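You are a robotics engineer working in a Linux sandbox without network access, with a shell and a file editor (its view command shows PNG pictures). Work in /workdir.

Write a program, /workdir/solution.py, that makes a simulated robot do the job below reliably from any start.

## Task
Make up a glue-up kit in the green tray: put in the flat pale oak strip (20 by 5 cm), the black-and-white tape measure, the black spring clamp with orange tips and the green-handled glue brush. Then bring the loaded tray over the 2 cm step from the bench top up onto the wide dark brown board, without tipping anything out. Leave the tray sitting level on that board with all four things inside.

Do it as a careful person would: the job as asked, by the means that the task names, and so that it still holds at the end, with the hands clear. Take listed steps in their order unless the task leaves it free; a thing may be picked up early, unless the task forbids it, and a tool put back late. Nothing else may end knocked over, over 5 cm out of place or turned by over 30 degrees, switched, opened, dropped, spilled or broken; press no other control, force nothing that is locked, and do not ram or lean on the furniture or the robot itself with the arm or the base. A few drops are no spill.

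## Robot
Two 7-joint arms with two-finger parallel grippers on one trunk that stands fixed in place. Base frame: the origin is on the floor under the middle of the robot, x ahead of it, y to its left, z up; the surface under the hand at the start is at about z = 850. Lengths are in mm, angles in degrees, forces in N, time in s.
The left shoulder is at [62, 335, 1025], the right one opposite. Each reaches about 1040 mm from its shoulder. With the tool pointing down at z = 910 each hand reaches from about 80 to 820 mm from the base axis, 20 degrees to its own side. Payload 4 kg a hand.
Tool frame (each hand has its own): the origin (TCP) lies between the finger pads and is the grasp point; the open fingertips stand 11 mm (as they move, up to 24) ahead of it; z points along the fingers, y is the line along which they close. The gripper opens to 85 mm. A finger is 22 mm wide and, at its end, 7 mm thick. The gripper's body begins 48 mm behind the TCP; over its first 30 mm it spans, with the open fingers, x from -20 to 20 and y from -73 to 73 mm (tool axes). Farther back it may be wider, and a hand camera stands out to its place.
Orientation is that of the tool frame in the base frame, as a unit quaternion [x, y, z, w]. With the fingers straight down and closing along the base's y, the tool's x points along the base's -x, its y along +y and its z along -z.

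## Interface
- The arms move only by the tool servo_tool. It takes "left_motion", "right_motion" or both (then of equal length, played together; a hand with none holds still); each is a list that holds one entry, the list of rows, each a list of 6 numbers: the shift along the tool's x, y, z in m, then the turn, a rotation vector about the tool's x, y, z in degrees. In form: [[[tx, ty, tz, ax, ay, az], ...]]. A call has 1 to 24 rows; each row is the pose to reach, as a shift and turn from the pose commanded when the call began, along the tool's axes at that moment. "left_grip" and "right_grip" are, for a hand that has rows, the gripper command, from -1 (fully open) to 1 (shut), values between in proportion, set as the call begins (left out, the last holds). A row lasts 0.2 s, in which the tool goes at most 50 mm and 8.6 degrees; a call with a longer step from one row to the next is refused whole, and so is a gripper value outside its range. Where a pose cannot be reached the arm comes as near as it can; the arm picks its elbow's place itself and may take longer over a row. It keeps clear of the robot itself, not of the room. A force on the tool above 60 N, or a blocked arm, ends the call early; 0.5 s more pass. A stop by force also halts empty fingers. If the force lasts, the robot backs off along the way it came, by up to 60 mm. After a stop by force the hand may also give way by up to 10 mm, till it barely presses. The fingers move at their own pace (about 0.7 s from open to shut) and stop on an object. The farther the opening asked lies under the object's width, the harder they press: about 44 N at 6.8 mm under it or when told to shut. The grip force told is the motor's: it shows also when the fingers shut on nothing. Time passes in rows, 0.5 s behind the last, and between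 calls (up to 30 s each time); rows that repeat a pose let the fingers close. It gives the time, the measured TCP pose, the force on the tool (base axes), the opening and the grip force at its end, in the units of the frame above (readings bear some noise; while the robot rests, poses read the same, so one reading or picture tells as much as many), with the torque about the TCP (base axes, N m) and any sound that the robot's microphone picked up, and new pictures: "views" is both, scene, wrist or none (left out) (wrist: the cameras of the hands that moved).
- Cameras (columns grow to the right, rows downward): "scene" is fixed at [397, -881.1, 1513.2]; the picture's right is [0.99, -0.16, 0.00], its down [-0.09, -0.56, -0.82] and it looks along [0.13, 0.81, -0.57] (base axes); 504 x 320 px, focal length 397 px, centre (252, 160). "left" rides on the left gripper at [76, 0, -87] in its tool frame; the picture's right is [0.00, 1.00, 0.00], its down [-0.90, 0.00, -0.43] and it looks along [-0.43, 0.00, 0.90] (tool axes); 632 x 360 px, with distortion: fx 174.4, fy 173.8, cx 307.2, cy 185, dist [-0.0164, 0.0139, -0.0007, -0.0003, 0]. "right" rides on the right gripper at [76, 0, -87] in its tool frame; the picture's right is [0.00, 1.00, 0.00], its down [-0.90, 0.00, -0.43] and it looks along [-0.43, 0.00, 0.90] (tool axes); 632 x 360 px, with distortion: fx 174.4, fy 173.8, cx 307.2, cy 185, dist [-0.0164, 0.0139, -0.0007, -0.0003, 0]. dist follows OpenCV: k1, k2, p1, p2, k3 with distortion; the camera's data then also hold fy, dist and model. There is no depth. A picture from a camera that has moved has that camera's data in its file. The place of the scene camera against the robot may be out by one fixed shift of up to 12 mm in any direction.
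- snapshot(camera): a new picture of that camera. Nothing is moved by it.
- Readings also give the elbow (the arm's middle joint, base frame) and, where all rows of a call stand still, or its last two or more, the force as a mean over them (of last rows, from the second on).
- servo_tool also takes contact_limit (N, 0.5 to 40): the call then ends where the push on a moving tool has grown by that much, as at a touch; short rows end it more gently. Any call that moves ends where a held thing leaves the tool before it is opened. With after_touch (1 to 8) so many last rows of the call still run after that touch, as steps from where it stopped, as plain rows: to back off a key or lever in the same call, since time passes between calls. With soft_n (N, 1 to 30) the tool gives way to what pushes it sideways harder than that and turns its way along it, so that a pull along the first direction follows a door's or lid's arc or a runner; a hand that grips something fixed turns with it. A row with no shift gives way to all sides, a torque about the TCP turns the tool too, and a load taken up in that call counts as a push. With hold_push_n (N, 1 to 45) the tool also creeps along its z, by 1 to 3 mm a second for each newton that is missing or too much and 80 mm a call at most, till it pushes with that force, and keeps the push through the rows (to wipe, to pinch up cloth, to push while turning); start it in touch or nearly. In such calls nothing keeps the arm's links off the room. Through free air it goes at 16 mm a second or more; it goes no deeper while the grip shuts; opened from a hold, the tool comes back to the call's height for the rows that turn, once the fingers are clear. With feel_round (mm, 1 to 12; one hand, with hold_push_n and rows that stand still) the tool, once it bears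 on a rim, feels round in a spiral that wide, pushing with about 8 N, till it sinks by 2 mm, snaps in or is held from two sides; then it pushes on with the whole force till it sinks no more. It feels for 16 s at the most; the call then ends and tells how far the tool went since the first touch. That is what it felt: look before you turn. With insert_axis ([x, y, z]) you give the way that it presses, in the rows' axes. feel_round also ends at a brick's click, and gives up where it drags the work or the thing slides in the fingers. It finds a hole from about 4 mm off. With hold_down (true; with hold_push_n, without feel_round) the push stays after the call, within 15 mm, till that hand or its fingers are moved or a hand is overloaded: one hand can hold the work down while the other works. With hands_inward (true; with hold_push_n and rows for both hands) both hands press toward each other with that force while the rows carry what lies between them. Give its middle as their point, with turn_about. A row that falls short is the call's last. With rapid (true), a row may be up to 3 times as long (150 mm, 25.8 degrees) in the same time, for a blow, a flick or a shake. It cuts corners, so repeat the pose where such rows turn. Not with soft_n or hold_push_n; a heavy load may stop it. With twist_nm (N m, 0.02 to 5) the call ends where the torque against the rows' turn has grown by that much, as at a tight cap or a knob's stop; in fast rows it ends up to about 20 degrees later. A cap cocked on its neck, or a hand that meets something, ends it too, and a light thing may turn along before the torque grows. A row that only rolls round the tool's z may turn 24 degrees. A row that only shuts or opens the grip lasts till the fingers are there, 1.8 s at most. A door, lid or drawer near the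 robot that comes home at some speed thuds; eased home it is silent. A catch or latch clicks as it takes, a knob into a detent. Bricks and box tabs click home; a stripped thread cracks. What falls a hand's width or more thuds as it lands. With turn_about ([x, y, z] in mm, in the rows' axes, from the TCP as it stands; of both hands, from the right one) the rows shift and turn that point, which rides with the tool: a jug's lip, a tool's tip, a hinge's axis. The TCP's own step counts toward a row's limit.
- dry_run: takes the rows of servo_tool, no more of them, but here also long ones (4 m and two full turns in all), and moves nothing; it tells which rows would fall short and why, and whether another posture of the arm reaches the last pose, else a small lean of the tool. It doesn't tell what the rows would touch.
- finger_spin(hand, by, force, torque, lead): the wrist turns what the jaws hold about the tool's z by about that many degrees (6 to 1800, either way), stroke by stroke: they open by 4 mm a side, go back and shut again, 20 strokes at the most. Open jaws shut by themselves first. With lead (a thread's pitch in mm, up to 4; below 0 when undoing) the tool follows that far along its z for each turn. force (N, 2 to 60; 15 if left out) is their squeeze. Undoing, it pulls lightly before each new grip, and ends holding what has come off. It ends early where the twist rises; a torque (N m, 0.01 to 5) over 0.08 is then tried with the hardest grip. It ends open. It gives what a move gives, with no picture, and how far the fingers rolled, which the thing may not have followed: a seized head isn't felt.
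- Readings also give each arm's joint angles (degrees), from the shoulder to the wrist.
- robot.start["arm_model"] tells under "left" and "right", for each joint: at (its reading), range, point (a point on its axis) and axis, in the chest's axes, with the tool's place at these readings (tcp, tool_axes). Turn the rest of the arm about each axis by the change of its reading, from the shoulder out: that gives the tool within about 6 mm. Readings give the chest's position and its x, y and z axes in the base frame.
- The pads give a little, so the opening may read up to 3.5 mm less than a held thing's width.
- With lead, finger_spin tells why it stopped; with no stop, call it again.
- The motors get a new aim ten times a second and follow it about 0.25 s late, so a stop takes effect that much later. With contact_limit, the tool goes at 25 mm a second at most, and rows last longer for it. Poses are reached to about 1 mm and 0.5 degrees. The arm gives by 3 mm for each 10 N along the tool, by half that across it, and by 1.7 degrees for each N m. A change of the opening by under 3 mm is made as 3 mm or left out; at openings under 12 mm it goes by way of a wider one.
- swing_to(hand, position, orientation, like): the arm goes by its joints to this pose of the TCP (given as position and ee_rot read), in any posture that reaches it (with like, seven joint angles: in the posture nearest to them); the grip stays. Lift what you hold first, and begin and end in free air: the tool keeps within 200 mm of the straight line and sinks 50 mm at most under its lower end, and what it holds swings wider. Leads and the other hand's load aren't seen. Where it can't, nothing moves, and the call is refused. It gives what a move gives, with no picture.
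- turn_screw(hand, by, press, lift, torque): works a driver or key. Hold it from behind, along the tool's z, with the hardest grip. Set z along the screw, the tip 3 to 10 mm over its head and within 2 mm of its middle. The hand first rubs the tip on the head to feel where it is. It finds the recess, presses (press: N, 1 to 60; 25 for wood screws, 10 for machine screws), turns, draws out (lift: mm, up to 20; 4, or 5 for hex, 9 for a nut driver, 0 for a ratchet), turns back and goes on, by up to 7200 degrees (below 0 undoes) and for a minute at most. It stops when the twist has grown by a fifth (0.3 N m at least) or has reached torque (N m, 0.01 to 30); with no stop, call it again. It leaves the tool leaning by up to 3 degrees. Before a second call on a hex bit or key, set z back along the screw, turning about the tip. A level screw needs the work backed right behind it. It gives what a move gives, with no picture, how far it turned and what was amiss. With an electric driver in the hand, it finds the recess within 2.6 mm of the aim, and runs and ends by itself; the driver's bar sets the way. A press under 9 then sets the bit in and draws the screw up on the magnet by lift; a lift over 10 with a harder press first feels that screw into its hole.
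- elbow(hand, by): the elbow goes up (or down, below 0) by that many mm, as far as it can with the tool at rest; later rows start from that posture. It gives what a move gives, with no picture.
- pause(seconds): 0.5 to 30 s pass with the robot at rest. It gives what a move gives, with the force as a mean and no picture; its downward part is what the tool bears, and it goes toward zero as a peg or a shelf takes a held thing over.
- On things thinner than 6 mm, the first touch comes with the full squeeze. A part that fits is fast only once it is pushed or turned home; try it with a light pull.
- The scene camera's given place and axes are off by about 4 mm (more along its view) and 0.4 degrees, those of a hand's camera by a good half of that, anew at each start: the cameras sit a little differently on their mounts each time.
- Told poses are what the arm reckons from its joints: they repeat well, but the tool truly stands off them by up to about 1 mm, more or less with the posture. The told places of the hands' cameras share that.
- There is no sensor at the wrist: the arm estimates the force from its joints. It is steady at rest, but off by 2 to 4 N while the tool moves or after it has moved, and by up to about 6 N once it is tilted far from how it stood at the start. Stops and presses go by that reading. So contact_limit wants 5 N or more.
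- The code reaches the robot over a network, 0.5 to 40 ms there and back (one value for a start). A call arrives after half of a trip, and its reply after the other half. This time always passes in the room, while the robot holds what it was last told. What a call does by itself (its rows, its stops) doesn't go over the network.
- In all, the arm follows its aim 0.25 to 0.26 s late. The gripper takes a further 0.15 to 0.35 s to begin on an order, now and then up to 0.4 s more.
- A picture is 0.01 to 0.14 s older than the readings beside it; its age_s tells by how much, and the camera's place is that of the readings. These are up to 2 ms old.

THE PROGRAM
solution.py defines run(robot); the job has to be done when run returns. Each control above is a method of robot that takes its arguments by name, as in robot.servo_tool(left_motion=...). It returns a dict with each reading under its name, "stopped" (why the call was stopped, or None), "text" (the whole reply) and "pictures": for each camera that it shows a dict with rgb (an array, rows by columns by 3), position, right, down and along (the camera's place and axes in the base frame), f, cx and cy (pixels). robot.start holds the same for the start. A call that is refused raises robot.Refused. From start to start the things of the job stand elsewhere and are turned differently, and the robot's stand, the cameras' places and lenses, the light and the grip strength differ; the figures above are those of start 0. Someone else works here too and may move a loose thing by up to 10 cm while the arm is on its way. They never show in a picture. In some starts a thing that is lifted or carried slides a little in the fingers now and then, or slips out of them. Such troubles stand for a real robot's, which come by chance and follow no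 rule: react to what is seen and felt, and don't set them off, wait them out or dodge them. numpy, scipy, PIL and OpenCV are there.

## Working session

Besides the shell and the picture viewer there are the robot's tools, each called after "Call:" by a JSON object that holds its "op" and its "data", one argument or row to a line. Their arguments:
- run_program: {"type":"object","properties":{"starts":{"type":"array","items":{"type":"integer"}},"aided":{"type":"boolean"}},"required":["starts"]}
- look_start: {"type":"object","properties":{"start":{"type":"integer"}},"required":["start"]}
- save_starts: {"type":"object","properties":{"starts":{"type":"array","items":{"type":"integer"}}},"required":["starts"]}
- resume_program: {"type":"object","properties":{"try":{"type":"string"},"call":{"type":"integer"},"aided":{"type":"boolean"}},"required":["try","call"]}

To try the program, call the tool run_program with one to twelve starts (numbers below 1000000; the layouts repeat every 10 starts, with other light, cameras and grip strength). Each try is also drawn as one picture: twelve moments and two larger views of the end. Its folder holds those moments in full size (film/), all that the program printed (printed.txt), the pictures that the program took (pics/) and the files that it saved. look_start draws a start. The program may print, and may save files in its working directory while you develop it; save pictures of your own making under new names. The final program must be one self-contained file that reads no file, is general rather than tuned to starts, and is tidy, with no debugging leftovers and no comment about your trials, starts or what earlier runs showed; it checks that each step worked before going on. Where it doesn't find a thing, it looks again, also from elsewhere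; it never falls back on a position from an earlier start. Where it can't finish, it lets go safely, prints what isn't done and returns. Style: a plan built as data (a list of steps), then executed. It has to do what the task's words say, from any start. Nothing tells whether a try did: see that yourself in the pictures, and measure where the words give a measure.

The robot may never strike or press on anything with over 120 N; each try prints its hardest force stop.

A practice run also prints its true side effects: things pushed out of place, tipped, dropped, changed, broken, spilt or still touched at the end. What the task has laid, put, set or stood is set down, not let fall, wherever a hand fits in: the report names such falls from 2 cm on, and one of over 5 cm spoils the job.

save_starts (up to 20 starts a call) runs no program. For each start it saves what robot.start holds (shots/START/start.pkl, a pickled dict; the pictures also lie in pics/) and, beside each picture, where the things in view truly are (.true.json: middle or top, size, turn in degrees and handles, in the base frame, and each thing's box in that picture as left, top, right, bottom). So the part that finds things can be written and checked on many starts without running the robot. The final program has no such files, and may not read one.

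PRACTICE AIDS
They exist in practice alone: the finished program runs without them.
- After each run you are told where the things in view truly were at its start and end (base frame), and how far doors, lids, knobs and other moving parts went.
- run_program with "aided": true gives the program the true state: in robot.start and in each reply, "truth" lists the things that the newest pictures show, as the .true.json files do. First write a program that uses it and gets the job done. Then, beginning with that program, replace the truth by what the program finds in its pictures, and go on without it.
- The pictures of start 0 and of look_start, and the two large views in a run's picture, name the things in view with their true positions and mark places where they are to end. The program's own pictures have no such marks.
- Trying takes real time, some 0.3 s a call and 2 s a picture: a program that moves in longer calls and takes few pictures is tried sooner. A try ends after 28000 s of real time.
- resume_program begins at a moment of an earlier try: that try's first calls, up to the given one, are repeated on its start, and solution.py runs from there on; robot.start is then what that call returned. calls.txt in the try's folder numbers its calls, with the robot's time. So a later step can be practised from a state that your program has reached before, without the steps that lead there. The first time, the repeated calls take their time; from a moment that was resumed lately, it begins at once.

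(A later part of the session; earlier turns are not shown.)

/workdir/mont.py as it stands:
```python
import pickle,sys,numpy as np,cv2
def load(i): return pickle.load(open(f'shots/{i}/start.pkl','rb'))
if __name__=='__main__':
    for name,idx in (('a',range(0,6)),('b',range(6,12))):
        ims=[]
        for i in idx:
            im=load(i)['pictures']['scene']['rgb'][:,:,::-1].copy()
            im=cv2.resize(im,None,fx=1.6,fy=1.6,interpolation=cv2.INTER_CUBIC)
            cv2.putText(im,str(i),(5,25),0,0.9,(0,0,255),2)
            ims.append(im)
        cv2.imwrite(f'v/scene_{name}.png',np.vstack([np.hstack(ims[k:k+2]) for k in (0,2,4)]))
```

```bash
cd /workdir; python3 - <<'E'
from mont import *
ims=[]
for i in (1,4,6,13):
    p=load(i)['pictures']
    row=[cv2.resize(p[c]['rgb'][:,:,::-1],None,fx=1.3,fy=1.3,interpolation=cv2.INTER_CUBIC) for c in ('right','left')]
    ims.append(np.hstack(row))
cv2.imwrite('v/h.png',np.vstack(ims))
for i in range(20):
    s=load(i); print(i,s['left_ee_rot'],s['right_ee_rot'],s['left_joint angles'],s['right_joint angles'])
E
```

```text
0 [-0.001, 1.0, 0.0, 0.0] [0.0, 1.0, 0.0, 0.0] [27.5, 8.1, -9.8, 72.2, 1.4, 99.8, 142.9] [32.7, 3.2, 0.9, 79.3, -0.1, 97.5, 148.2]
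1 [-0.001, 1.0, 0.001, 0.0] [0.0, 1.0, 0.0, 0.0] [-19.3, 10.2, -46.0, 76.6, 7.5, 96.2, 154.5] [32.9, 5.1, -0.7, 77.5, 0.1, 97.3, 146.4]
2 [-0.001, 1.0, 0.0, 0.0] [0.0, 1.0, 0.0, 0.001] [10.4, 16.0, -22.3, 71.4, 6.0, 93.7, 148.4] [27.6, -0.1, -1.3, 81.3, 0.0, 98.8, 151.2]
3 [0.001, 1.0, 0.002, 0.001] [0.0, 1.0, 0.0, 0.0] [33.2, -1.2, 5.4, 77.5, 0.3, 103.7, 152.3] [15.1, 21.3, -24.0, 73.8, 8.5, 86.7, 141.9]
4 [0.0, 1.0, 0.0, 0.001] [-0.001, 1.0, 0.001, 0.0] [24.1, 7.9, -13.6, 77.1, 1.9, 95.2, 142.5] [-43.5, 21.4, -84.7, 85.3, 21.3, 92.3, 140.2]
5 [0.0, 1.0, 0.0, 0.0] [0.0, 1.0, 0.0, 0.0] [-22.8, 11.6, -51.6, 79.3, 9.1, 93.3, 152.3] [4.9, 18.0, -32.3, 72.8, 9.5, 91.8, 144.5]
6 [0.0, 1.0, 0.0, 0.0] [0.001, 1.0, 0.0, 0.0] [-44.5, 4.7, -0.5, 83.4, 0.1, 91.9, -136.0] [-17.8, 12.9, -49.1, 74.3, 9.8, 97.0, 150.6]
7 [0.001, 1.0, 0.001, -0.001] [0.0, 1.0, 0.0, 0.0] [31.9, 3.6, 0.1, 74.9, 0.0, 101.7, 148.4] [17.7, 2.8, -14.3, 81.4, 0.7, 95.9, 148.0]
8 [0.0, 1.0, 0.0, 0.0] [0.0, 1.0, 0.0, 0.0] [32.1, 6.3, -1.9, 70.8, 0.2, 102.9, 145.9] [-15.2, 18.2, -52.7, 83.9, 14.4, 85.0, 142.7]
9 [0.0, 1.0, 0.0, 0.0] [0.0, 1.0, -0.001, 0.0] [-8.3, 13.2, -38.8, 80.8, 8.3, 88.8, 150.1] [30.6, 6.3, -4.3, 75.3, 0.6, 98.5, 145.3]
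10 [0.0, 1.0, 0.0, 0.0] [-0.002, 1.0, -0.001, 0.001] [27.5, 3.7, -4.6, 73.7, 0.3, 102.6, 148.0] [30.6, 6.7, -4.7, 71.8, 0.7, 101.5, 145.1]
11 [0.0, 1.0, 0.0, 0.0] [0.001, 1.0, 0.001, -0.001] [33.8, 2.2, 3.1, 77.6, -0.1, 100.2, 149.3] [-1.5, 11.6, -29.4, 73.8, 5.6, 96.0, 153.2]
12 [0.0, 1.0, -0.001, 0.0] [0.0, 1.0, 0.0, 0.0] [33.3, 7.0, -1.4, 70.8, 0.1, 102.1, 145.2] [-42.2, 12.3, -71.6, 77.4, 11.8, 98.5, 152.8]
13 [-0.001, 1.0, 0.0, 0.0] [-0.001, 1.0, 0.001, 0.001] [-17.4, 12.5, -47.1, 82.0, 9.1, 89.4, 150.9] [38.9, 12.5, -1.2, 70.1, 0.2, 97.2, 140.1]
14 [0.0, 1.0, 0.0, 0.001] [0.0, 1.0, 0.0, 0.0] [45.4, 13.0, 6.8, 72.2, -1.5, 94.7, 141.1] [-39.1, 20.7, -80.3, 83.9, 20.5, 92.3, 140.3]
15 [0.0, 1.0, 0.0, 0.0] [0.0, 1.0, 0.0, 0.001] [-8.4, 11.4, -36.0, 81.4, 6.7, 89.3, 152.8] [-18.8, 16.8, -54.0, 85.6, 13.6, 84.5, 144.7]
16 [0.0, 1.0, 0.0, 0.0] [0.0, 1.0, 0.001, 0.001] [-40.4, 4.8, 3.8, 82.1, -0.3, 93.2, -135.8] [-5.9, 11.9, -34.7, 75.1, 6.7, 94.8, 152.4]
17 [0.0, 1.0, 0.0, 0.0] [0.0, 1.0, 0.0, -0.001] [6.7, 19.3, -31.1, 77.6, 9.9, 85.7, 142.9] [30.4, 3.3, -0.8, 73.5, 0.0, 103.3, 148.8]
18 [0.0, 1.0, 0.0, 0.0] [0.0, 1.0, 0.0, 0.0] [30.6, 3.9, -1.1, 71.6, 0.1, 104.5, 148.4] [33.4, 6.6, -1.4, 74.9, 0.2, 98.4, 145.2]
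19 [0.0, 1.0, 0.001, 0.001] [0.0, 1.0, 0.0, 0.001] [-11.7, 4.9, 34.1, 79.1, -2.8, 96.7, -134.7] [-21.9, 12.7, -53.1, 73.8, 10.2, 98.3, 151.0]
```

View /workdir/v/h.png

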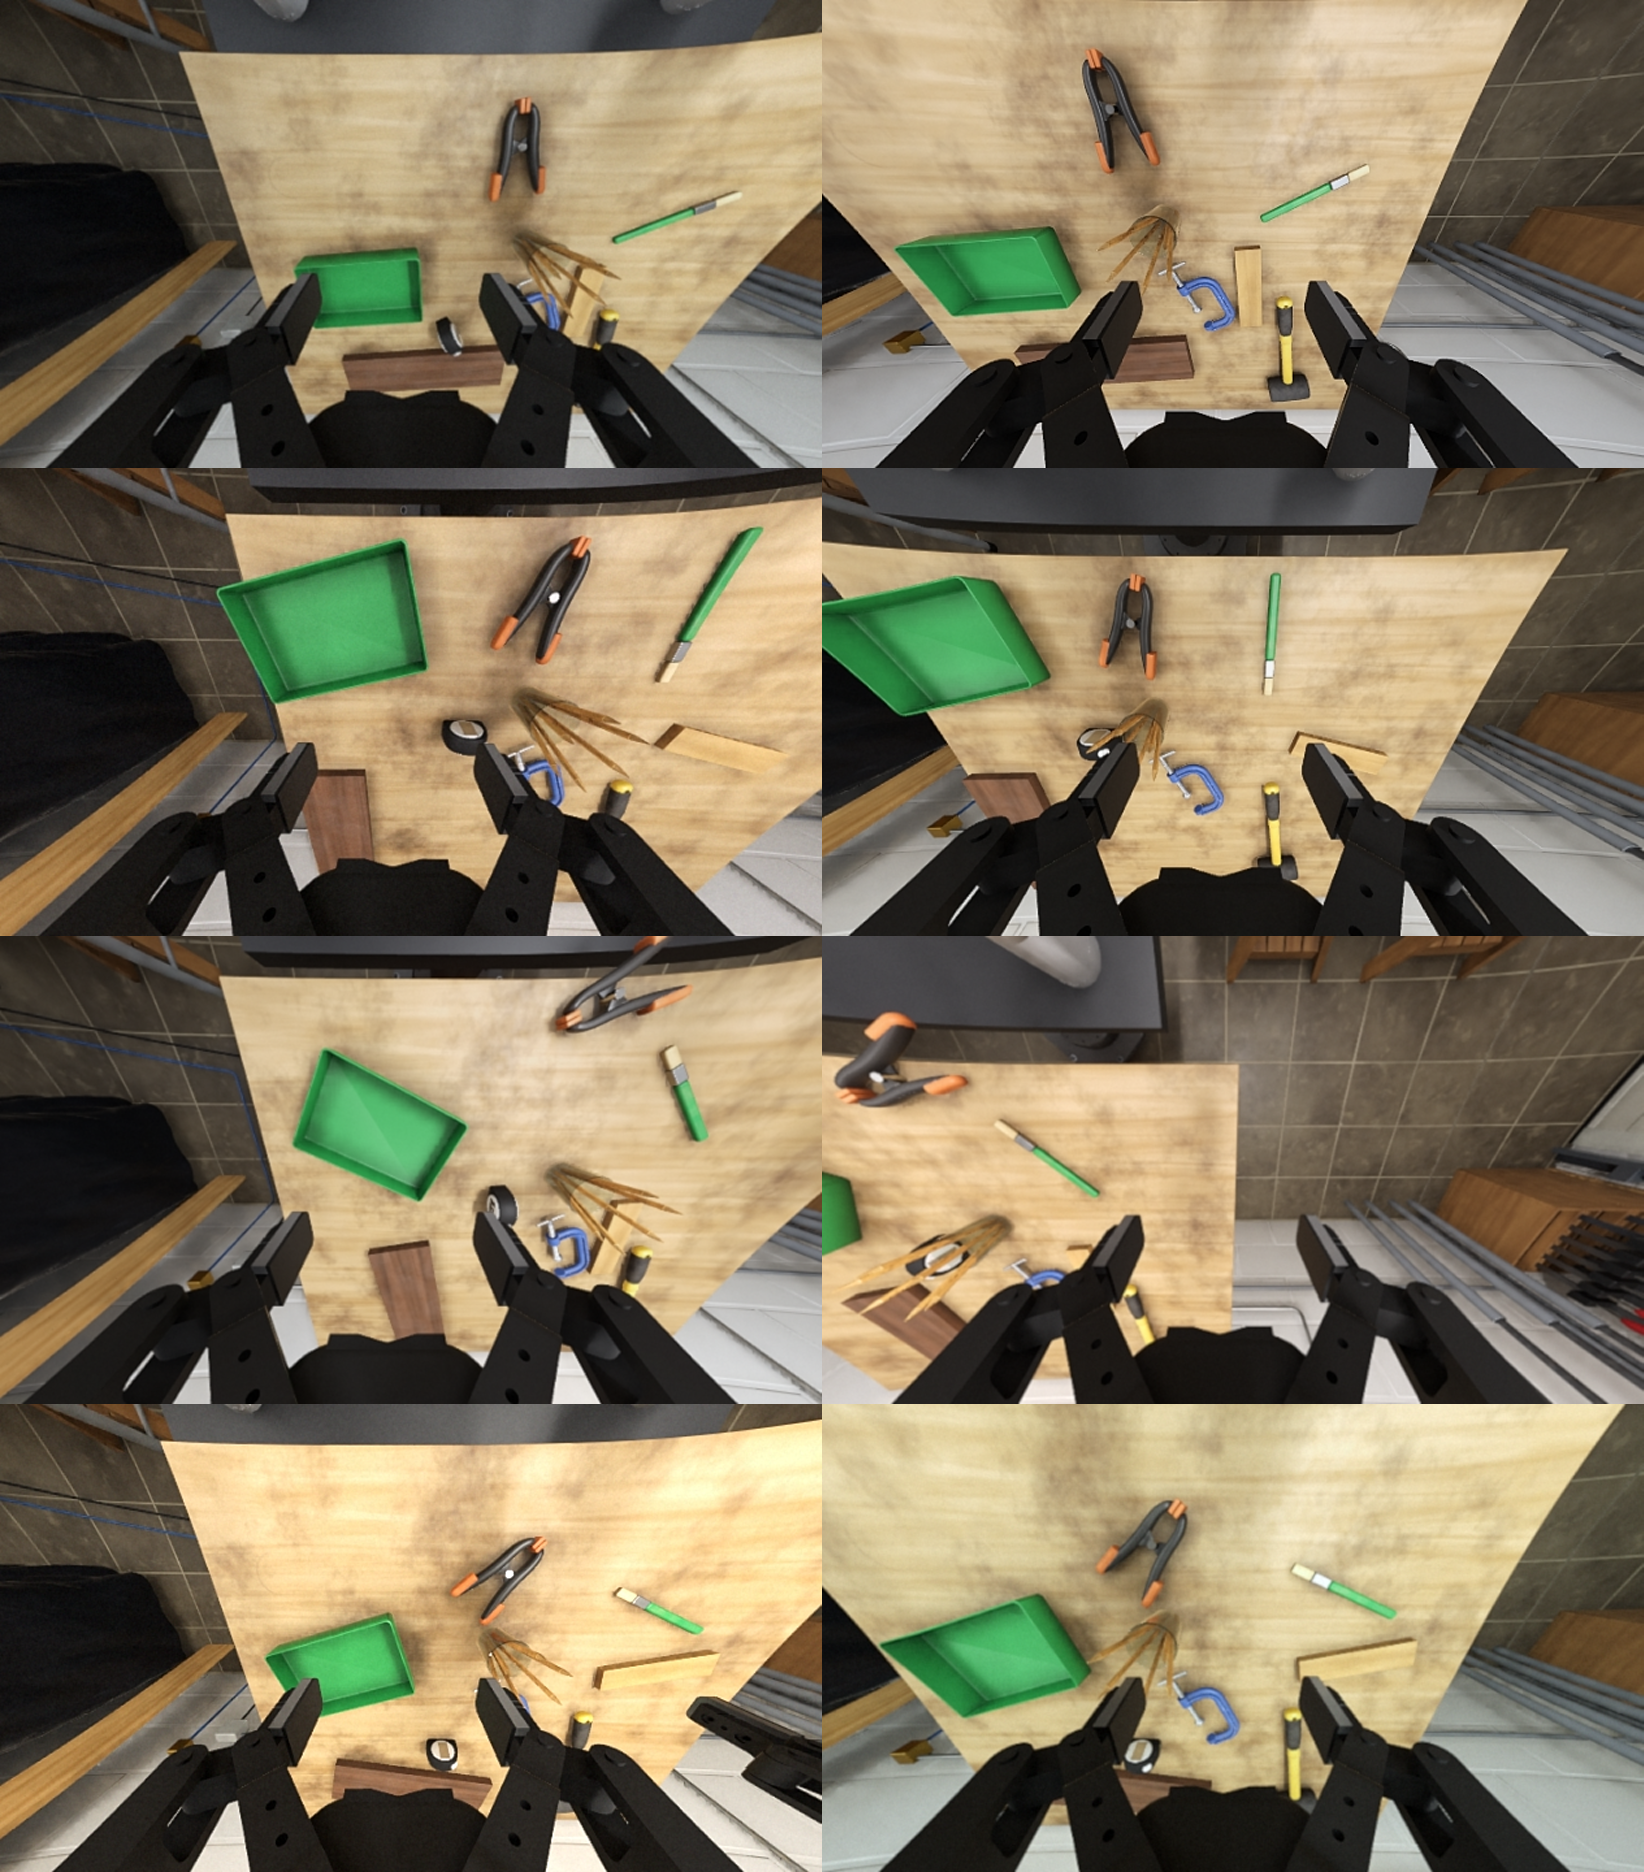

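```bash
mkdir -p /workdir/dev; cd /workdir/dev; cat > base.py <<'E'
import numpy as np, cv2, pickle, time
from scipy.spatial.transform import Rotation as Rot

def pose(p, R):
    T = np.eye(4); T[:3, :3] = R; T[:3, 3] = p
    return T
def aim(p, heading=0., tilt=0.):
    R = Rot.from_euler('ZY', [heading, -tilt], degrees=True).as_matrix() @ np.diag([-1., 1., -1.])
    return pose(p, R)
def between(A, B, s):
    rv = Rot.from_matrix(A[:3, :3].T @ B[:3, :3]).as_rotvec()
    return pose(A[:3, 3] + s * (B[:3, 3] - A[:3, 3]), A[:3, :3] @ Rot.from_rotvec(s * rv).as_matrix())
def gap(A, B):
    return np.linalg.norm(A[:3, 3] - B[:3, 3]), np.degrees(Rot.from_matrix(A[:3, :3].T @ B[:3, :3]).magnitude())
def row(A, B):
    D = np.linalg.inv(A) @ B
    return [*(D[:3, 3] / 1000).tolist(), *Rot.from_matrix(D[:3, :3]).as_rotvec(degrees=True).tolist()]
class Bot:
    def __init__(s, robot):
        s.r = robot; s.last = robot.start; s.log = []
        s.state = dict(robot.start)
        s.cmd = {h: s.at(h) for h in ('left', 'right')}
    def at(s, h):
        return pose(s.state[h + '_position'], Rot.from_quat(s.state[h + '_ee_rot']).as_matrix())
    def take(s, r):
        s.last = r; s.state.update(r); return r
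    def move(s, h, way, step=45., turn=8., **kw):
        if isinstance(way, np.ndarray): way = [way]
        A = s.cmd[h]; pts = []
        for B in way:
            d, a = gap(A, B); n = max(1, int(np.ceil(max(d / step, a / turn))))
            pts += [between(A, B, (k + 1) / n) for k in range(n)]; A = B
        views = kw.pop('views', 'none')
        for i in range(0, len(pts), 20):
            part = pts[i:i + 20]
            r = s.take(s.r.servo_tool(**{h + '_motion': [[row(s.cmd[h], P) for P in part]]}, views=views if i + 20 >= len(pts) else 'none', **kw))
            s.cmd[h] = part[-1]
            if r['stopped'] or gap(s.at(h), part[-1])[0] > 5:
                print('STOP', h, r['stopped'], gap(s.at(h), part[-1])); print(r['text'])
                s.cmd[h] = s.at(h)
                break
        return r
    def grip(s, h, mm, n=1, **kw):
        return s.take(s.r.servo_tool(**{h + '_motion': [[[0.] * 6] * n], h + '_grip': float(np.clip(1 - 2 * mm / 85, -1, 1))}, **kw))
    def snap(s, c, tag=''):
        r = s.r.snapshot(camera=c)
        s.log.append((tag, c, r['pictures'][c], {h: s.at(h) for h in ('left', 'right')}, r.get('truth')))
        return r
    def save(s):
        pickle.dump(s.log, open('log.pkl', 'wb'))
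def truth(r):
    t = r['truth']
    return {x['name']: x for x in (t['things'] if isinstance(t, dict) else t)}
E
cat > e1.py <<'E'
def run(robot):
    print(type(robot.start['truth']), str(robot.start['truth'])[:600])
    print([m for m in dir(robot) if not m.startswith('_')])
    b = Bot(robot)
    T = truth(robot.start)
    r = robot.dry_run(right_motion=[[row(b.cmd['right'], aim([600,-250,950],0)), row(b.cmd['right'], aim([900,-250,950],0)), row(b.cmd['right'], aim([600,-250,950],100))]])
    print(r)
    r = robot.dry_run(right_motion=[[row(b.cmd['right'], aim([600,-250,950],-100))]])
    print(r)
    r = robot.dry_run(right_motion=[[row(b.cmd['right'], aim([600,-250,950],100))]])
    print(r)
    # the left hand seen by the right camera
    b.move('right', [aim([400,-230,1200],0), aim([400,-230,1200],60,20), aim([400,-130,1200],90,60)])
    print(b.last['text'])
    b.move('left', aim([400,120,1120],0))
    print(b.snap('right','hand0')['text'])
    b.snap('scene','hand0')
    for hd in (45,90,180):
        b.move('left', aim([400,120,1120],hd)); print(hd, b.last['left_joint angles'])
        b.snap('right','hand%d'%hd); b.snap('scene','hand%d'%hd)
        if hd == 90:
            for g in (50, 20, 0):
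                r=b.grip('left', g); print(g, r['left_finger_gap'], r['t']); b.snap('right','grip%d'%g); b.snap('left','grip%d'%g)
            b.grip('left',85)
    b.save()
E
cat base.py e1.py > ../solution.py
```

```text
(no output)
```

Call:
{"op": "run_program", "data": {
  "starts": [0],
  "aided": true
}}

```text
start 0: the program ran to its end; ended at 21 s after 26 calls; force stops 0; side effects: none; picture: runs/002_start0/film.png
truly, at the start (base frame, mm): oak offcut middle [599.0, 201.0, 859.0], turned 5.0 degrees; green order tray middle [390.0, -154.0, 875.0], turned -1.0 degrees; glue brush middle [444.0, 323.0, 856.0], turned -166.0 degrees; spring clamp middle [299.0, 115.0, 862.0], turned -103.0 degrees; tape measure middle [735.0, -44.0, 883.0], turned 168.0 degrees; short walnut board middle [850.0, -275.0, 861.0], turned -160.0 degrees; pencil middle [430.0, 62.0, 928.0], turned 120.0 degrees; pencil middle [416.0, 39.0, 928.0], turned 180.0 degrees; pencil middle [458.0, 62.0, 928.0], turned 60.0 degrees; pencil middle [430.0, 16.0, 928.0], turned -120.0 degrees; pencil middle [472.0, 39.0, 928.0], turned 0.0 degrees; pencil middle [458.0, 16.0, 928.0], turned -60.0 degrees; pencil cup middle [444.0, 39.0, 893.0], turned 0.0 degrees; g clamp middle [620.0, 100.0, 863.0], turned 25.0 degrees
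truly, at the end (base frame, mm): oak offcut middle [599.0, 201.0, 859.0], turned 5.0 degrees; green order tray middle [390.0, -154.0, 875.0], turned -1.0 degrees; glue brush middle [444.0, 323.0, 856.0], turned -166.0 degrees; spring clamp middle [299.0, 115.0, 862.0], turned -103.0 degrees; tape measure middle [735.0, -44.0, 883.0], turned 168.0 degrees; short walnut board middle [850.0, -275.0, 861.0], turned -160.0 degrees; pencil middle [430.0, 62.0, 928.0], turned 120.0 degrees; pencil middle [458.0, 62.0, 928.0], turned 60.0 degrees; pencil middle [416.0, 39.0, 928.0], turned 180.0 degrees; pencil middle [472.0, 39.0, 928.0], turned 0.0 degrees; pencil middle [430.0, 16.0, 928.0], turned -120.0 degrees; pencil middle [458.0, 16.0, 928.0], turned -60.0 degrees; pencil cup middle [444.0, 39.0, 893.0], turned 0.0 degrees; g clamp middle [620.0, 100.0, 863.0], turned 25.0 degrees
.0, 23.0], 'yaw': -103.0, 'tilt': 2, 'foot_top_z': [849.0, 876.0], 'handles': [[286.0, 155.0, 861.0]]}, {'name': 'tape measure', 'centre': [735.0, -44.0, 883.0], 'size': [72.0, 32.0, 67.0], 'yaw': 168.0, 'tilt': 1, 'foot_top_z': [850.0, 917.0]}, {'name': 'short walnut board', 'centre': [850.0, -275.0, 861.0], 'size': [420.0, 140.0, 22.0], 'yaw': -160.0, 'tilt': 0, 'foot_top_z': [850.0, 872.0]}, {'name': 'pencil', 'centre': [430.0, 62.0, 928.0], 'size': [8.0, 8.0, 150.0], 'yaw': 120.0, 'tilt': 12, 'foot_top_z': [854.0, 1002.0]}, {'name': 'pencil', 'centre': [416.0, 39.0, 928.0], 'size': [8.0, 8.0, 150.0], 'yaw': 180.0, 'tilt': 12, 'foot_top_z': [854.0, 1002.0]}, {'name': 'pencil', 'centre': [458.0, 62.0, 928.0], 'size': [8.0, 8.0, 150.0], 'yaw': 60.0, 'tilt': 12, 'foot_top_z': [854.0, 1002.0]}, {'name': 'pencil', 'centre': [430.0, 16.0, 928.0], 'size': [8.0, 8.0, 150.0], 'yaw': -120.0, 'tilt':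 12, 'foot_top_z': [854.0, 1002.0]}, {'name': 'pencil', 'centre': [472.0, 39.0, 928.0], 'size': [8.0, 8.0, 150.0], 'yaw': 0.0, 'tilt': 12, 'foot_top_z': [854.0, 1002.0]}, {'name': 'pencil', 'centre': [458.0, 16.0, 928.0], 'size': [8.0, 8.0, 150.0], 'yaw': -60.0, 'tilt': 12, 'foot_top_z': [854.0, 1002.0]}, {'name': 'pencil cup', 'centre': [444.0, 39.0, 893.0], 'size': [72.0, 70.0, 85.0], 'yaw': 0.0, 'tilt': 0, 'foot_top_z': [850.0, 935.0]}, {'name': 'g clamp', 'centre': [620.0, 100.0, 863.0], 'size': [194.0, 99.0, 27.0], 'yaw': 25.0, 'tilt': 0, 'foot_top_z': [850.0, 877.0], 'handles': [[626.0, 145.0, 860.0]]}], 'pictures': {}}
t: 7.2
left_position: [357.7, 116.4, 1185.7]
left_ee_rot: [-0.001, 1.0, 0.0, 0.0]
left_contact_force: [-0.5, 0.2, 0.9]
left_wrist_torque: [0.03, -0.15, -0.13]
left_finger_gap: 85.1
left_gripper_force: 0.0
left_joint angles: [27.5, 8.1, -9.8, 72.2, 1.4, 99.8, 142.9]
left_elbow: [114.1, 308.0, 1441.2]
right_position: [400.1, -130.0, 1200.4]
right_ee_rot: [0.613, -0.611, -0.355, -0.354]
right_contact_force: [-0.1, -0.8, 1.0]
right_wrist_torque: [-0.44, -0.21, 0.03]
right_finger_gap: 85.1
right_gripper_force: 0.0
right_joint angles: [-25.9, 84.2, -159.0, 99.6, 63.3, 94.2, 175.6]
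right_elbow: [429.0, -528.9, 1069.0]
right joints allow a turn about the tool's z of: [360.0, 0.0]
chest position: [0.1, 0.1, 1024.8]
chest axes: [[1.0, 0.0, 0.0], [0.0, 1.0, 0.0], [0.0, 0.0, 1.0]]
taken
45 [28.6, 12.1, -3.9, 79.2, 0.9, 89.0, 102.7]
90 [32.4, 11.8, 0.9, 79.4, 0.0, 88.9, 58.6]
50 50.4 13.3
20 20.3 14.7
0 0.0 16.1
180 [42.7, 11.6, 14.5, 80.0, -2.9, 88.8, -28.5]
```

```bash
cd /workdir; ls -R runs/002_start0 | head -70; cat runs/002_start0/printed.txt | cut -c1-900 | head -8; cat runs/002_start0/calls.txt | cut -c1-200 | head -12
```

```text
runs/002_start0:
calls.txt
film
film.png
log.pkl
pics
printed.txt
solution.py

runs/002_start0/film:
00_0s.png
01_7s.png
02_7s.png
03_8s.png
04_10s.png
05_10s.png
06_12s.png
07_12s.png
08_18s.png
09_21s.png
10_21s.png
11_21s.png

runs/002_start0/pics:
000_left.json
000_left.png
000_right.json
000_right.png
000_scene.json
000_scene.png
007_right.json
007_right.png
008_scene.json
008_scene.png
010_right.json
010_right.png
011_scene.json
011_scene.png
013_right.json
013_right.png
014_scene.json
014_scene.png
016_right.json
016_right.png
017_left.json
017_left.png
019_right.json
019_right.png
020_left.json
020_left.png
022_right.json
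022_right.png
023_left.json
023_left.png
027_right.json
027_right.png
028_scene.json
028_scene.png
<class 'list'> [{'name': 'oak offcut', 'centre': [599.0, 201.0, 859.0], 'size': [200.0, 50.0, 18.0], 'yaw': 5.0, 'tilt': 0, 'foot_top_z': [850.0, 868.0]}, {'name': 'green order tray', 'centre': [390.0, -154.0, 875.0], 'size': [240.0, 160.0, 50.0], 'yaw': -1.0, 'tilt': 0, 'foot_top_z': [850.0, 900.0]}, {'name': 'glue brush', 'centre': [444.0, 323.0, 856.0], 'size': [195.0, 16.0, 12.0], 'yaw': -166.0, 'tilt': 0, 'foot_top_z': [850.0, 862.0]}, {'name': 'spring clamp', 'centre': [299.0, 115.0, 862.0], 'size': [152.0, 43.0, 23.0], 'yaw': -103.0, 'tilt': 2, 'foot_top_z': [849.0, 876.0], 'handles': [[286.0, 155.0, 
['Refused', 'start']
{'stopped': None, 'text': 'right hand would fall short: row 2, 3 (row 2: joint 4, 7 at its end (1 is at the shoulder); short by 146.0 mm and 0.0 degrees; another posture of the arm reaches the last pose)', 'right hand would fall short': 'row 2, 3 (row 2: joint 4, 7 at its end (1 is at the shoulder); short by 146.0 mm and 0.0 degrees; another posture of the arm reaches the last pose)', 'truth': [{'name': 'oak offcut', 'centre': [599.0, 201.0, 859.0], 'size': [200.0, 50.0, 18.0], 'yaw': 5.0, 'tilt': 0, 'foot_top_z': [850.0, 868.0]}, {'name': 'green order tray', 'centre': [390.0, -154.0, 875.0], 'size': [240.0, 160.0, 50.0], 'yaw': -1.0, 'tilt': 0, 'foot_top_z': [850.0, 900.0]}, {'name': 'glue brush', 'centre': [444.0, 323.0, 856.0], 'size': [195.0, 16.0, 12.0], 'yaw': -166.0, 'tilt': 0, 'foot_top_z': [850.0, 862.0]}, {'name': 'spring clamp', 'centre': [299.0, 115.0, 862.0], 'size': [152.0,
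{'stopped': None, 'text': 'every row is in reach', 'every row is in reach': '', 'truth': [{'name': 'oak offcut', 'centre': [599.0, 201.0, 859.0], 'size': [200.0, 50.0, 18.0], 'yaw': 5.0, 'tilt': 0, 'foot_top_z': [850.0, 868.0]}, {'name': 'green order tray', 'centre': [390.0, -154.0, 875.0], 'size': [240.0, 160.0, 50.0], 'yaw': -1.0, 'tilt': 0, 'foot_top_z': [850.0, 900.0]}, {'name': 'glue brush', 'centre': [444.0, 323.0, 856.0], 'size': [195.0, 16.0, 12.0], 'yaw': -166.0, 'tilt': 0, 'foot_top_z': [850.0, 862.0]}, {'name': 'spring clamp', 'centre': [299.0, 115.0, 862.0], 'size': [152.0, 43.0, 23.0], 'yaw': -103.0, 'tilt': 2, 'foot_top_z': [849.0, 876.0], 'handles': [[286.0, 155.0, 861.0]]}, {'name': 'tape measure', 'centre': [735.0, -44.0, 883.0], 'size': [72.0, 32.0, 67.0], 'yaw': 168.0, 'tilt': 1, 'foot_top_z': [850.0, 917.0]}, {'name': 'short walnut board', 'centre': [850.0, -275.0, 86
{'stopped': None, 'text': 'right hand would fall short: row 1 (row 1: joint 6, 7 at its end (1 is at the shoulder); short by 122.0 mm and 34.0 degrees; another posture of the arm reaches the last pose)', 'right hand would fall short': 'row 1 (row 1: joint 6, 7 at its end (1 is at the shoulder); short by 122.0 mm and 34.0 degrees; another posture of the arm reaches the last pose)', 'truth': [{'name': 'oak offcut', 'centre': [599.0, 201.0, 859.0], 'size': [200.0, 50.0, 18.0], 'yaw': 5.0, 'tilt': 0, 'foot_top_z': [850.0, 868.0]}, {'name': 'green order tray', 'centre': [390.0, -154.0, 875.0], 'size': [240.0, 160.0, 50.0], 'yaw': -1.0, 'tilt': 0, 'foot_top_z': [850.0, 900.0]}, {'name': 'glue brush', 'centre': [444.0, 323.0, 856.0], 'size': [195.0, 16.0, 12.0], 'yaw': -166.0, 'tilt': 0, 'foot_top_z': [850.0, 862.0]}, {'name': 'spring clamp', 'centre': [299.0, 115.0, 862.0], 'size': [152.0, 43.
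t: 7.2
left_position: [357.7, 116.4, 1185.7]
left_ee_rot: [-0.001, 1.0, 0.0, 0.0]
1 0.1 s dry_run
2 0.1 s dry_run
3 0.1 s dry_run
4 7.2 s servo_tool
5 8.2 s servo_tool
6 8.2 s snapshot
7 8.2 s snapshot
8 10.0 s servo_tool
9 10.0 s snapshot
10 10.1 s snapshot
11 11.9 s servo_tool
12 11.9 s snapshot
```

```bash
cd /workdir; cat > proj.py <<'E'
import numpy as np, cv2
def project(pic, P):
    d = np.asarray(P, float) - pic['position']
    z = d @ pic['along']; x = d @ pic['right'] / z; y = d @ pic['down'] / z
    if 'dist' in pic:
        k1,k2,p1,p2,k3 = pic['dist']; r2 = x*x+y*y; s = 1+k1*r2+k2*r2*r2+k3*r2**3
        x, y = x*s+2*p1*x*y+p2*(r2+2*x*x), y*s+p1*(r2+2*y*y)+2*p2*x*y
    return np.stack([pic['cx']+pic['f']*x, pic['cy']+pic.get('fy',pic['f'])*y], -1)
E
python3 - <<'E'
import pickle,cv2,numpy as np
from proj import *
L=pickle.load(open('runs/002_start0/log.pkl','rb'))
ims=[]
for tag,c,p,T,_ in L:
    if c!='right' or tag=='hand45': continue
    H=T['left']
    # view resampled on the tool plane facing the camera
    u=np.arange(-130,130,0.5); w=np.arange(-260,40,0.5)
    U,W=np.meshgrid(u,w)
    ax=0 if tag in('hand0','hand180') else 1
    P=H[:3,3]+U[...,None]*H[:3,ax]+W[...,None]*H[:3,2]
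    uv=project(p,P).astype(np.float32)
    im=cv2.remap(p['rgb'][:,:,::-1],uv[...,0],uv[...,1],cv2.INTER_CUBIC)
    im=(255*(im/255.)**0.6).astype(np.uint8)
    for k in range(-120,130,40): cv2.line(im,(int((k+130)*2),0),(int((k+130)*2),600),(0,255,255),1); cv2.putText(im,str(k),(int((k+130)*2),12),0,0.4,(0,0,255))
    for k in range(-240,40,40): cv2.line(im,(0,int((k+260)*2)),(520,int((k+260)*2)),(0,255,255),1); cv2.putText(im,str(k),(0,int((k+260)*2)),0,0.4,(0,0,255))
    cv2.putText(im,tag+' '+'xy'[ax],(200,590),0,0.6,(0,0,255),2)
    ims.append(im); print(tag,np.round(np.linalg.inv(H)@np.r_[p['position'],1]))
cv2.imwrite('v/h.png',np.vstack([np.hstack(ims[:3]),np.hstack(ims[3:6])]))
E
```

```text
hand0 [  -0. -363.  -60.    1.]
hand90 [362.  -1. -61.   1.]
grip50 [362.  -1. -61.   1.]
grip20 [362.  -1. -61.   1.]
grip0 [362.  -1. -61.   1.]
hand180 [  0. 363. -60.   1.]
```

View /workdir/v/h.png

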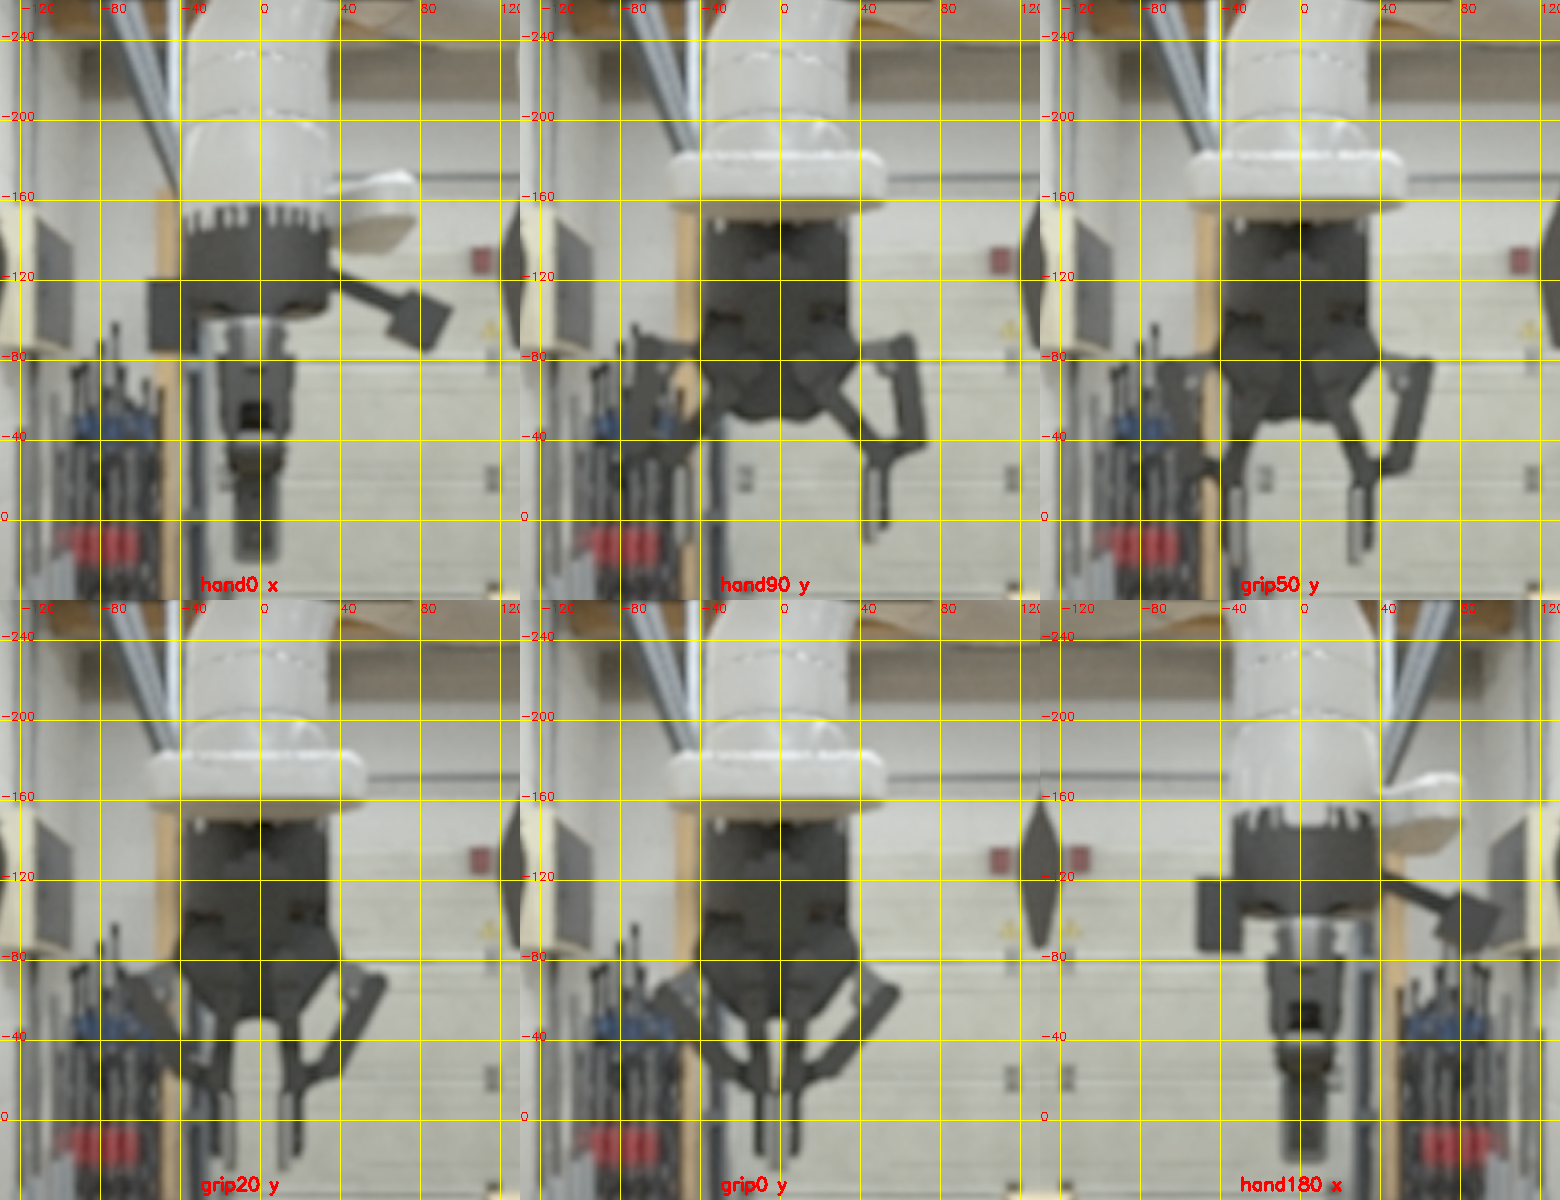

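```bash
cd /workdir/dev; cat > e2.py <<'E'
def run(robot):
    b = Bot(robot)
    T = truth(robot.start)
    def look(h, name, z, hd, tilt=0, off=(0,0)):
        c = np.array(T[name]['centre'])
        P = aim([0,0,0], hd, tilt)
        cam = P[:3,:3] @ [76,0,-87]
        P[:3,3] = [c[0]-cam[0]+off[0], c[1]-cam[1]+off[1], z]
        A = b.cmd[h].copy(); A[2,3]=max(A[2,3],1070); B=P.copy(); B[2,3]=max(z,1070)
        b.move(h, [A,B,P]); b.snap(h, name)
    b.move('right', aim([350,-330,1150],0))
    look('left','spring clamp',930,0)
    look('left','spring clamp',930,90)
    look('left','glue brush',930,100)
    look('left','oak offcut',940,100)
    look('left','g clamp',960,170)
    b.move('left', [aim([500,200,1100],170), aim([400,400,1100],90)])
    look('right','green order tray',970,0)
    look('right','green order tray',970,-90)
    look('right','tape measure',980,-150, -10, off=(0,0))
    look('right','tape measure',950,-200, -20, off=(0,-110))
    b.move('right', [aim([560,-200,1050],-200,0), aim([600,-200,1050],-90,0), aim([444,-170,1050],-30,0)])
    b.snap('right','pencil cup')
    b.save()
E
cat base.py e2.py > ../solution.py
```

```text
(no output)
```

Call:
{"op": "run_program", "data": {
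  "starts": [0],
  "aided": true
}}

```text
start 0: the program ran to its end; ended at 42 s after 23 calls; force stops 0; side effects: none; picture: runs/003_start0/film.png
truly, at the start (base frame, mm): oak offcut middle [599.0, 201.0, 859.0], turned 5.0 degrees; green order tray middle [390.0, -154.0, 875.0], turned -1.0 degrees; glue brush middle [444.0, 323.0, 856.0], turned -166.0 degrees; spring clamp middle [299.0, 115.0, 862.0], turned -103.0 degrees; tape measure middle [735.0, -44.0, 883.0], turned 168.0 degrees; short walnut board middle [850.0, -275.0, 861.0], turned -160.0 degrees; pencil middle [430.0, 62.0, 928.0], turned 120.0 degrees; pencil middle [416.0, 39.0, 928.0], turned 180.0 degrees; pencil middle [458.0, 62.0, 928.0], turned 60.0 degrees; pencil middle [430.0, 16.0, 928.0], turned -120.0 degrees; pencil middle [472.0, 39.0, 928.0], turned 0.0 degrees; pencil middle [458.0, 16.0, 928.0], turned -60.0 degrees; pencil cup middle [444.0, 39.0, 893.0], turned 0.0 degrees; g clamp middle [620.0, 100.0, 863.0], turned 25.0 degrees
truly, at the end (base frame, mm): oak offcut middle [599.0, 201.0, 859.0], turned 5.0 degrees; green order tray middle [390.0, -154.0, 875.0], turned -1.0 degrees; glue brush middle [444.0, 323.0, 856.0], turned -166.0 degrees; spring clamp middle [299.0, 115.0, 862.0], turned -103.0 degrees; tape measure middle [735.0, -44.0, 883.0], turned 168.0 degrees; short walnut board middle [850.0, -275.0, 861.0], turned -160.0 degrees; pencil middle [430.0, 16.0, 928.0], turned -120.0 degrees; pencil middle [458.0, 16.0, 928.0], turned -60.0 degrees; pencil middle [416.0, 39.0, 928.0], turned 180.0 degrees; pencil middle [472.0, 39.0, 928.0], turned 0.0 degrees; pencil middle [430.0, 62.0, 928.0], turned 120.0 degrees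; pencil middle [458.0, 62.0, 928.0], turned 60.0 degrees; pencil cup middle [444.0, 39.0, 893.0], turned 0.0 degrees; g clamp middle [620.0, 100.0, 863.0], turned 25.0 degrees
```

```bash
cd /workdir; cat >> proj.py <<'E'
def objview(pic, c, yaw, z, hu, hv, s=3, grid=20, vertical=False):
    u=np.arange(-hu,hu,1/s); v=np.arange(hv,-hv,-1/s); U,V=np.meshgrid(u,v)
    a=np.radians(yaw); eu=np.array([np.cos(a),np.sin(a),0]); ev=np.array([-np.sin(a),np.cos(a),0]) if not vertical else np.array([0,0,1.])
    P=np.array([c[0],c[1],z])+U[...,None]*eu+V[...,None]*ev
    uv=project(pic,P).astype(np.float32)
    im=cv2.remap(np.ascontiguousarray(pic['rgb'][:,:,::-1]),uv[...,0],uv[...,1],cv2.INTER_CUBIC)
    if grid:
        o=im.copy()
        for k in range(-400,400,grid):
            cv2.line(o,(int((k+hu)*s),0),(int((k+hu)*s),9999),(255,0,0) if k else (0,0,255),1); cv2.line(o,(0,int((hv-k)*s)),(9999,int((hv-k)*s)),(255,0,0) if k else (0,0,255),1)
        im=cv2.addWeighted(im,.7,o,.3,0)
        for k in range(-400,400,grid):
            cv2.putText(im,str(k),(int((k+hu)*s),10),0,0.35,(0,0,0)); cv2.putText(im,str(k),(0,int((hv-k)*s)),0,0.35,(0,0,0))
    return im
E
python3 - <<'E'
import pickle,cv2,numpy as np
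from proj import *
L=pickle.load(open('runs/003_start0/log.pkl','rb'))
ims=[]
Z={'spring clamp':868,'glue brush':858,'oak offcut':868,'g clamp':863,'green order tray':900,'tape measure':900}
for k,(tag,c,p,T,tr) in enumerate(L):
    t={x['name']:x for x in tr}[tag]
    if k==8:
        a=np.radians(t['yaw']); c=np.array(t['centre'])+16*np.array([-np.sin(a),np.cos(a),0])
        im=objview(p,c,t['yaw'],883,130,90,2,vertical=True)
    elif k==9: im=objview(p,t['centre'],0,930,130,90,2,vertical=True)
    elif k==1: continue
    else: im=objview(p,t['centre'],t['yaw'],Z[tag] if k!=6 else 853,130,90,2)
    ims.append(im)
cv2.imwrite('v/h.png',np.vstack([np.hstack(ims[i:i+3]) for i in (0,3,6)]))
t={x['name']:x for x in L[0][4]}['spring clamp']
cv2.imwrite('v/g.png',np.hstack([objview(L[k][2],t['centre'],t['yaw'],865,100,80,4,10) for k in (0,1)]))
E
```

```text
(no output)
```

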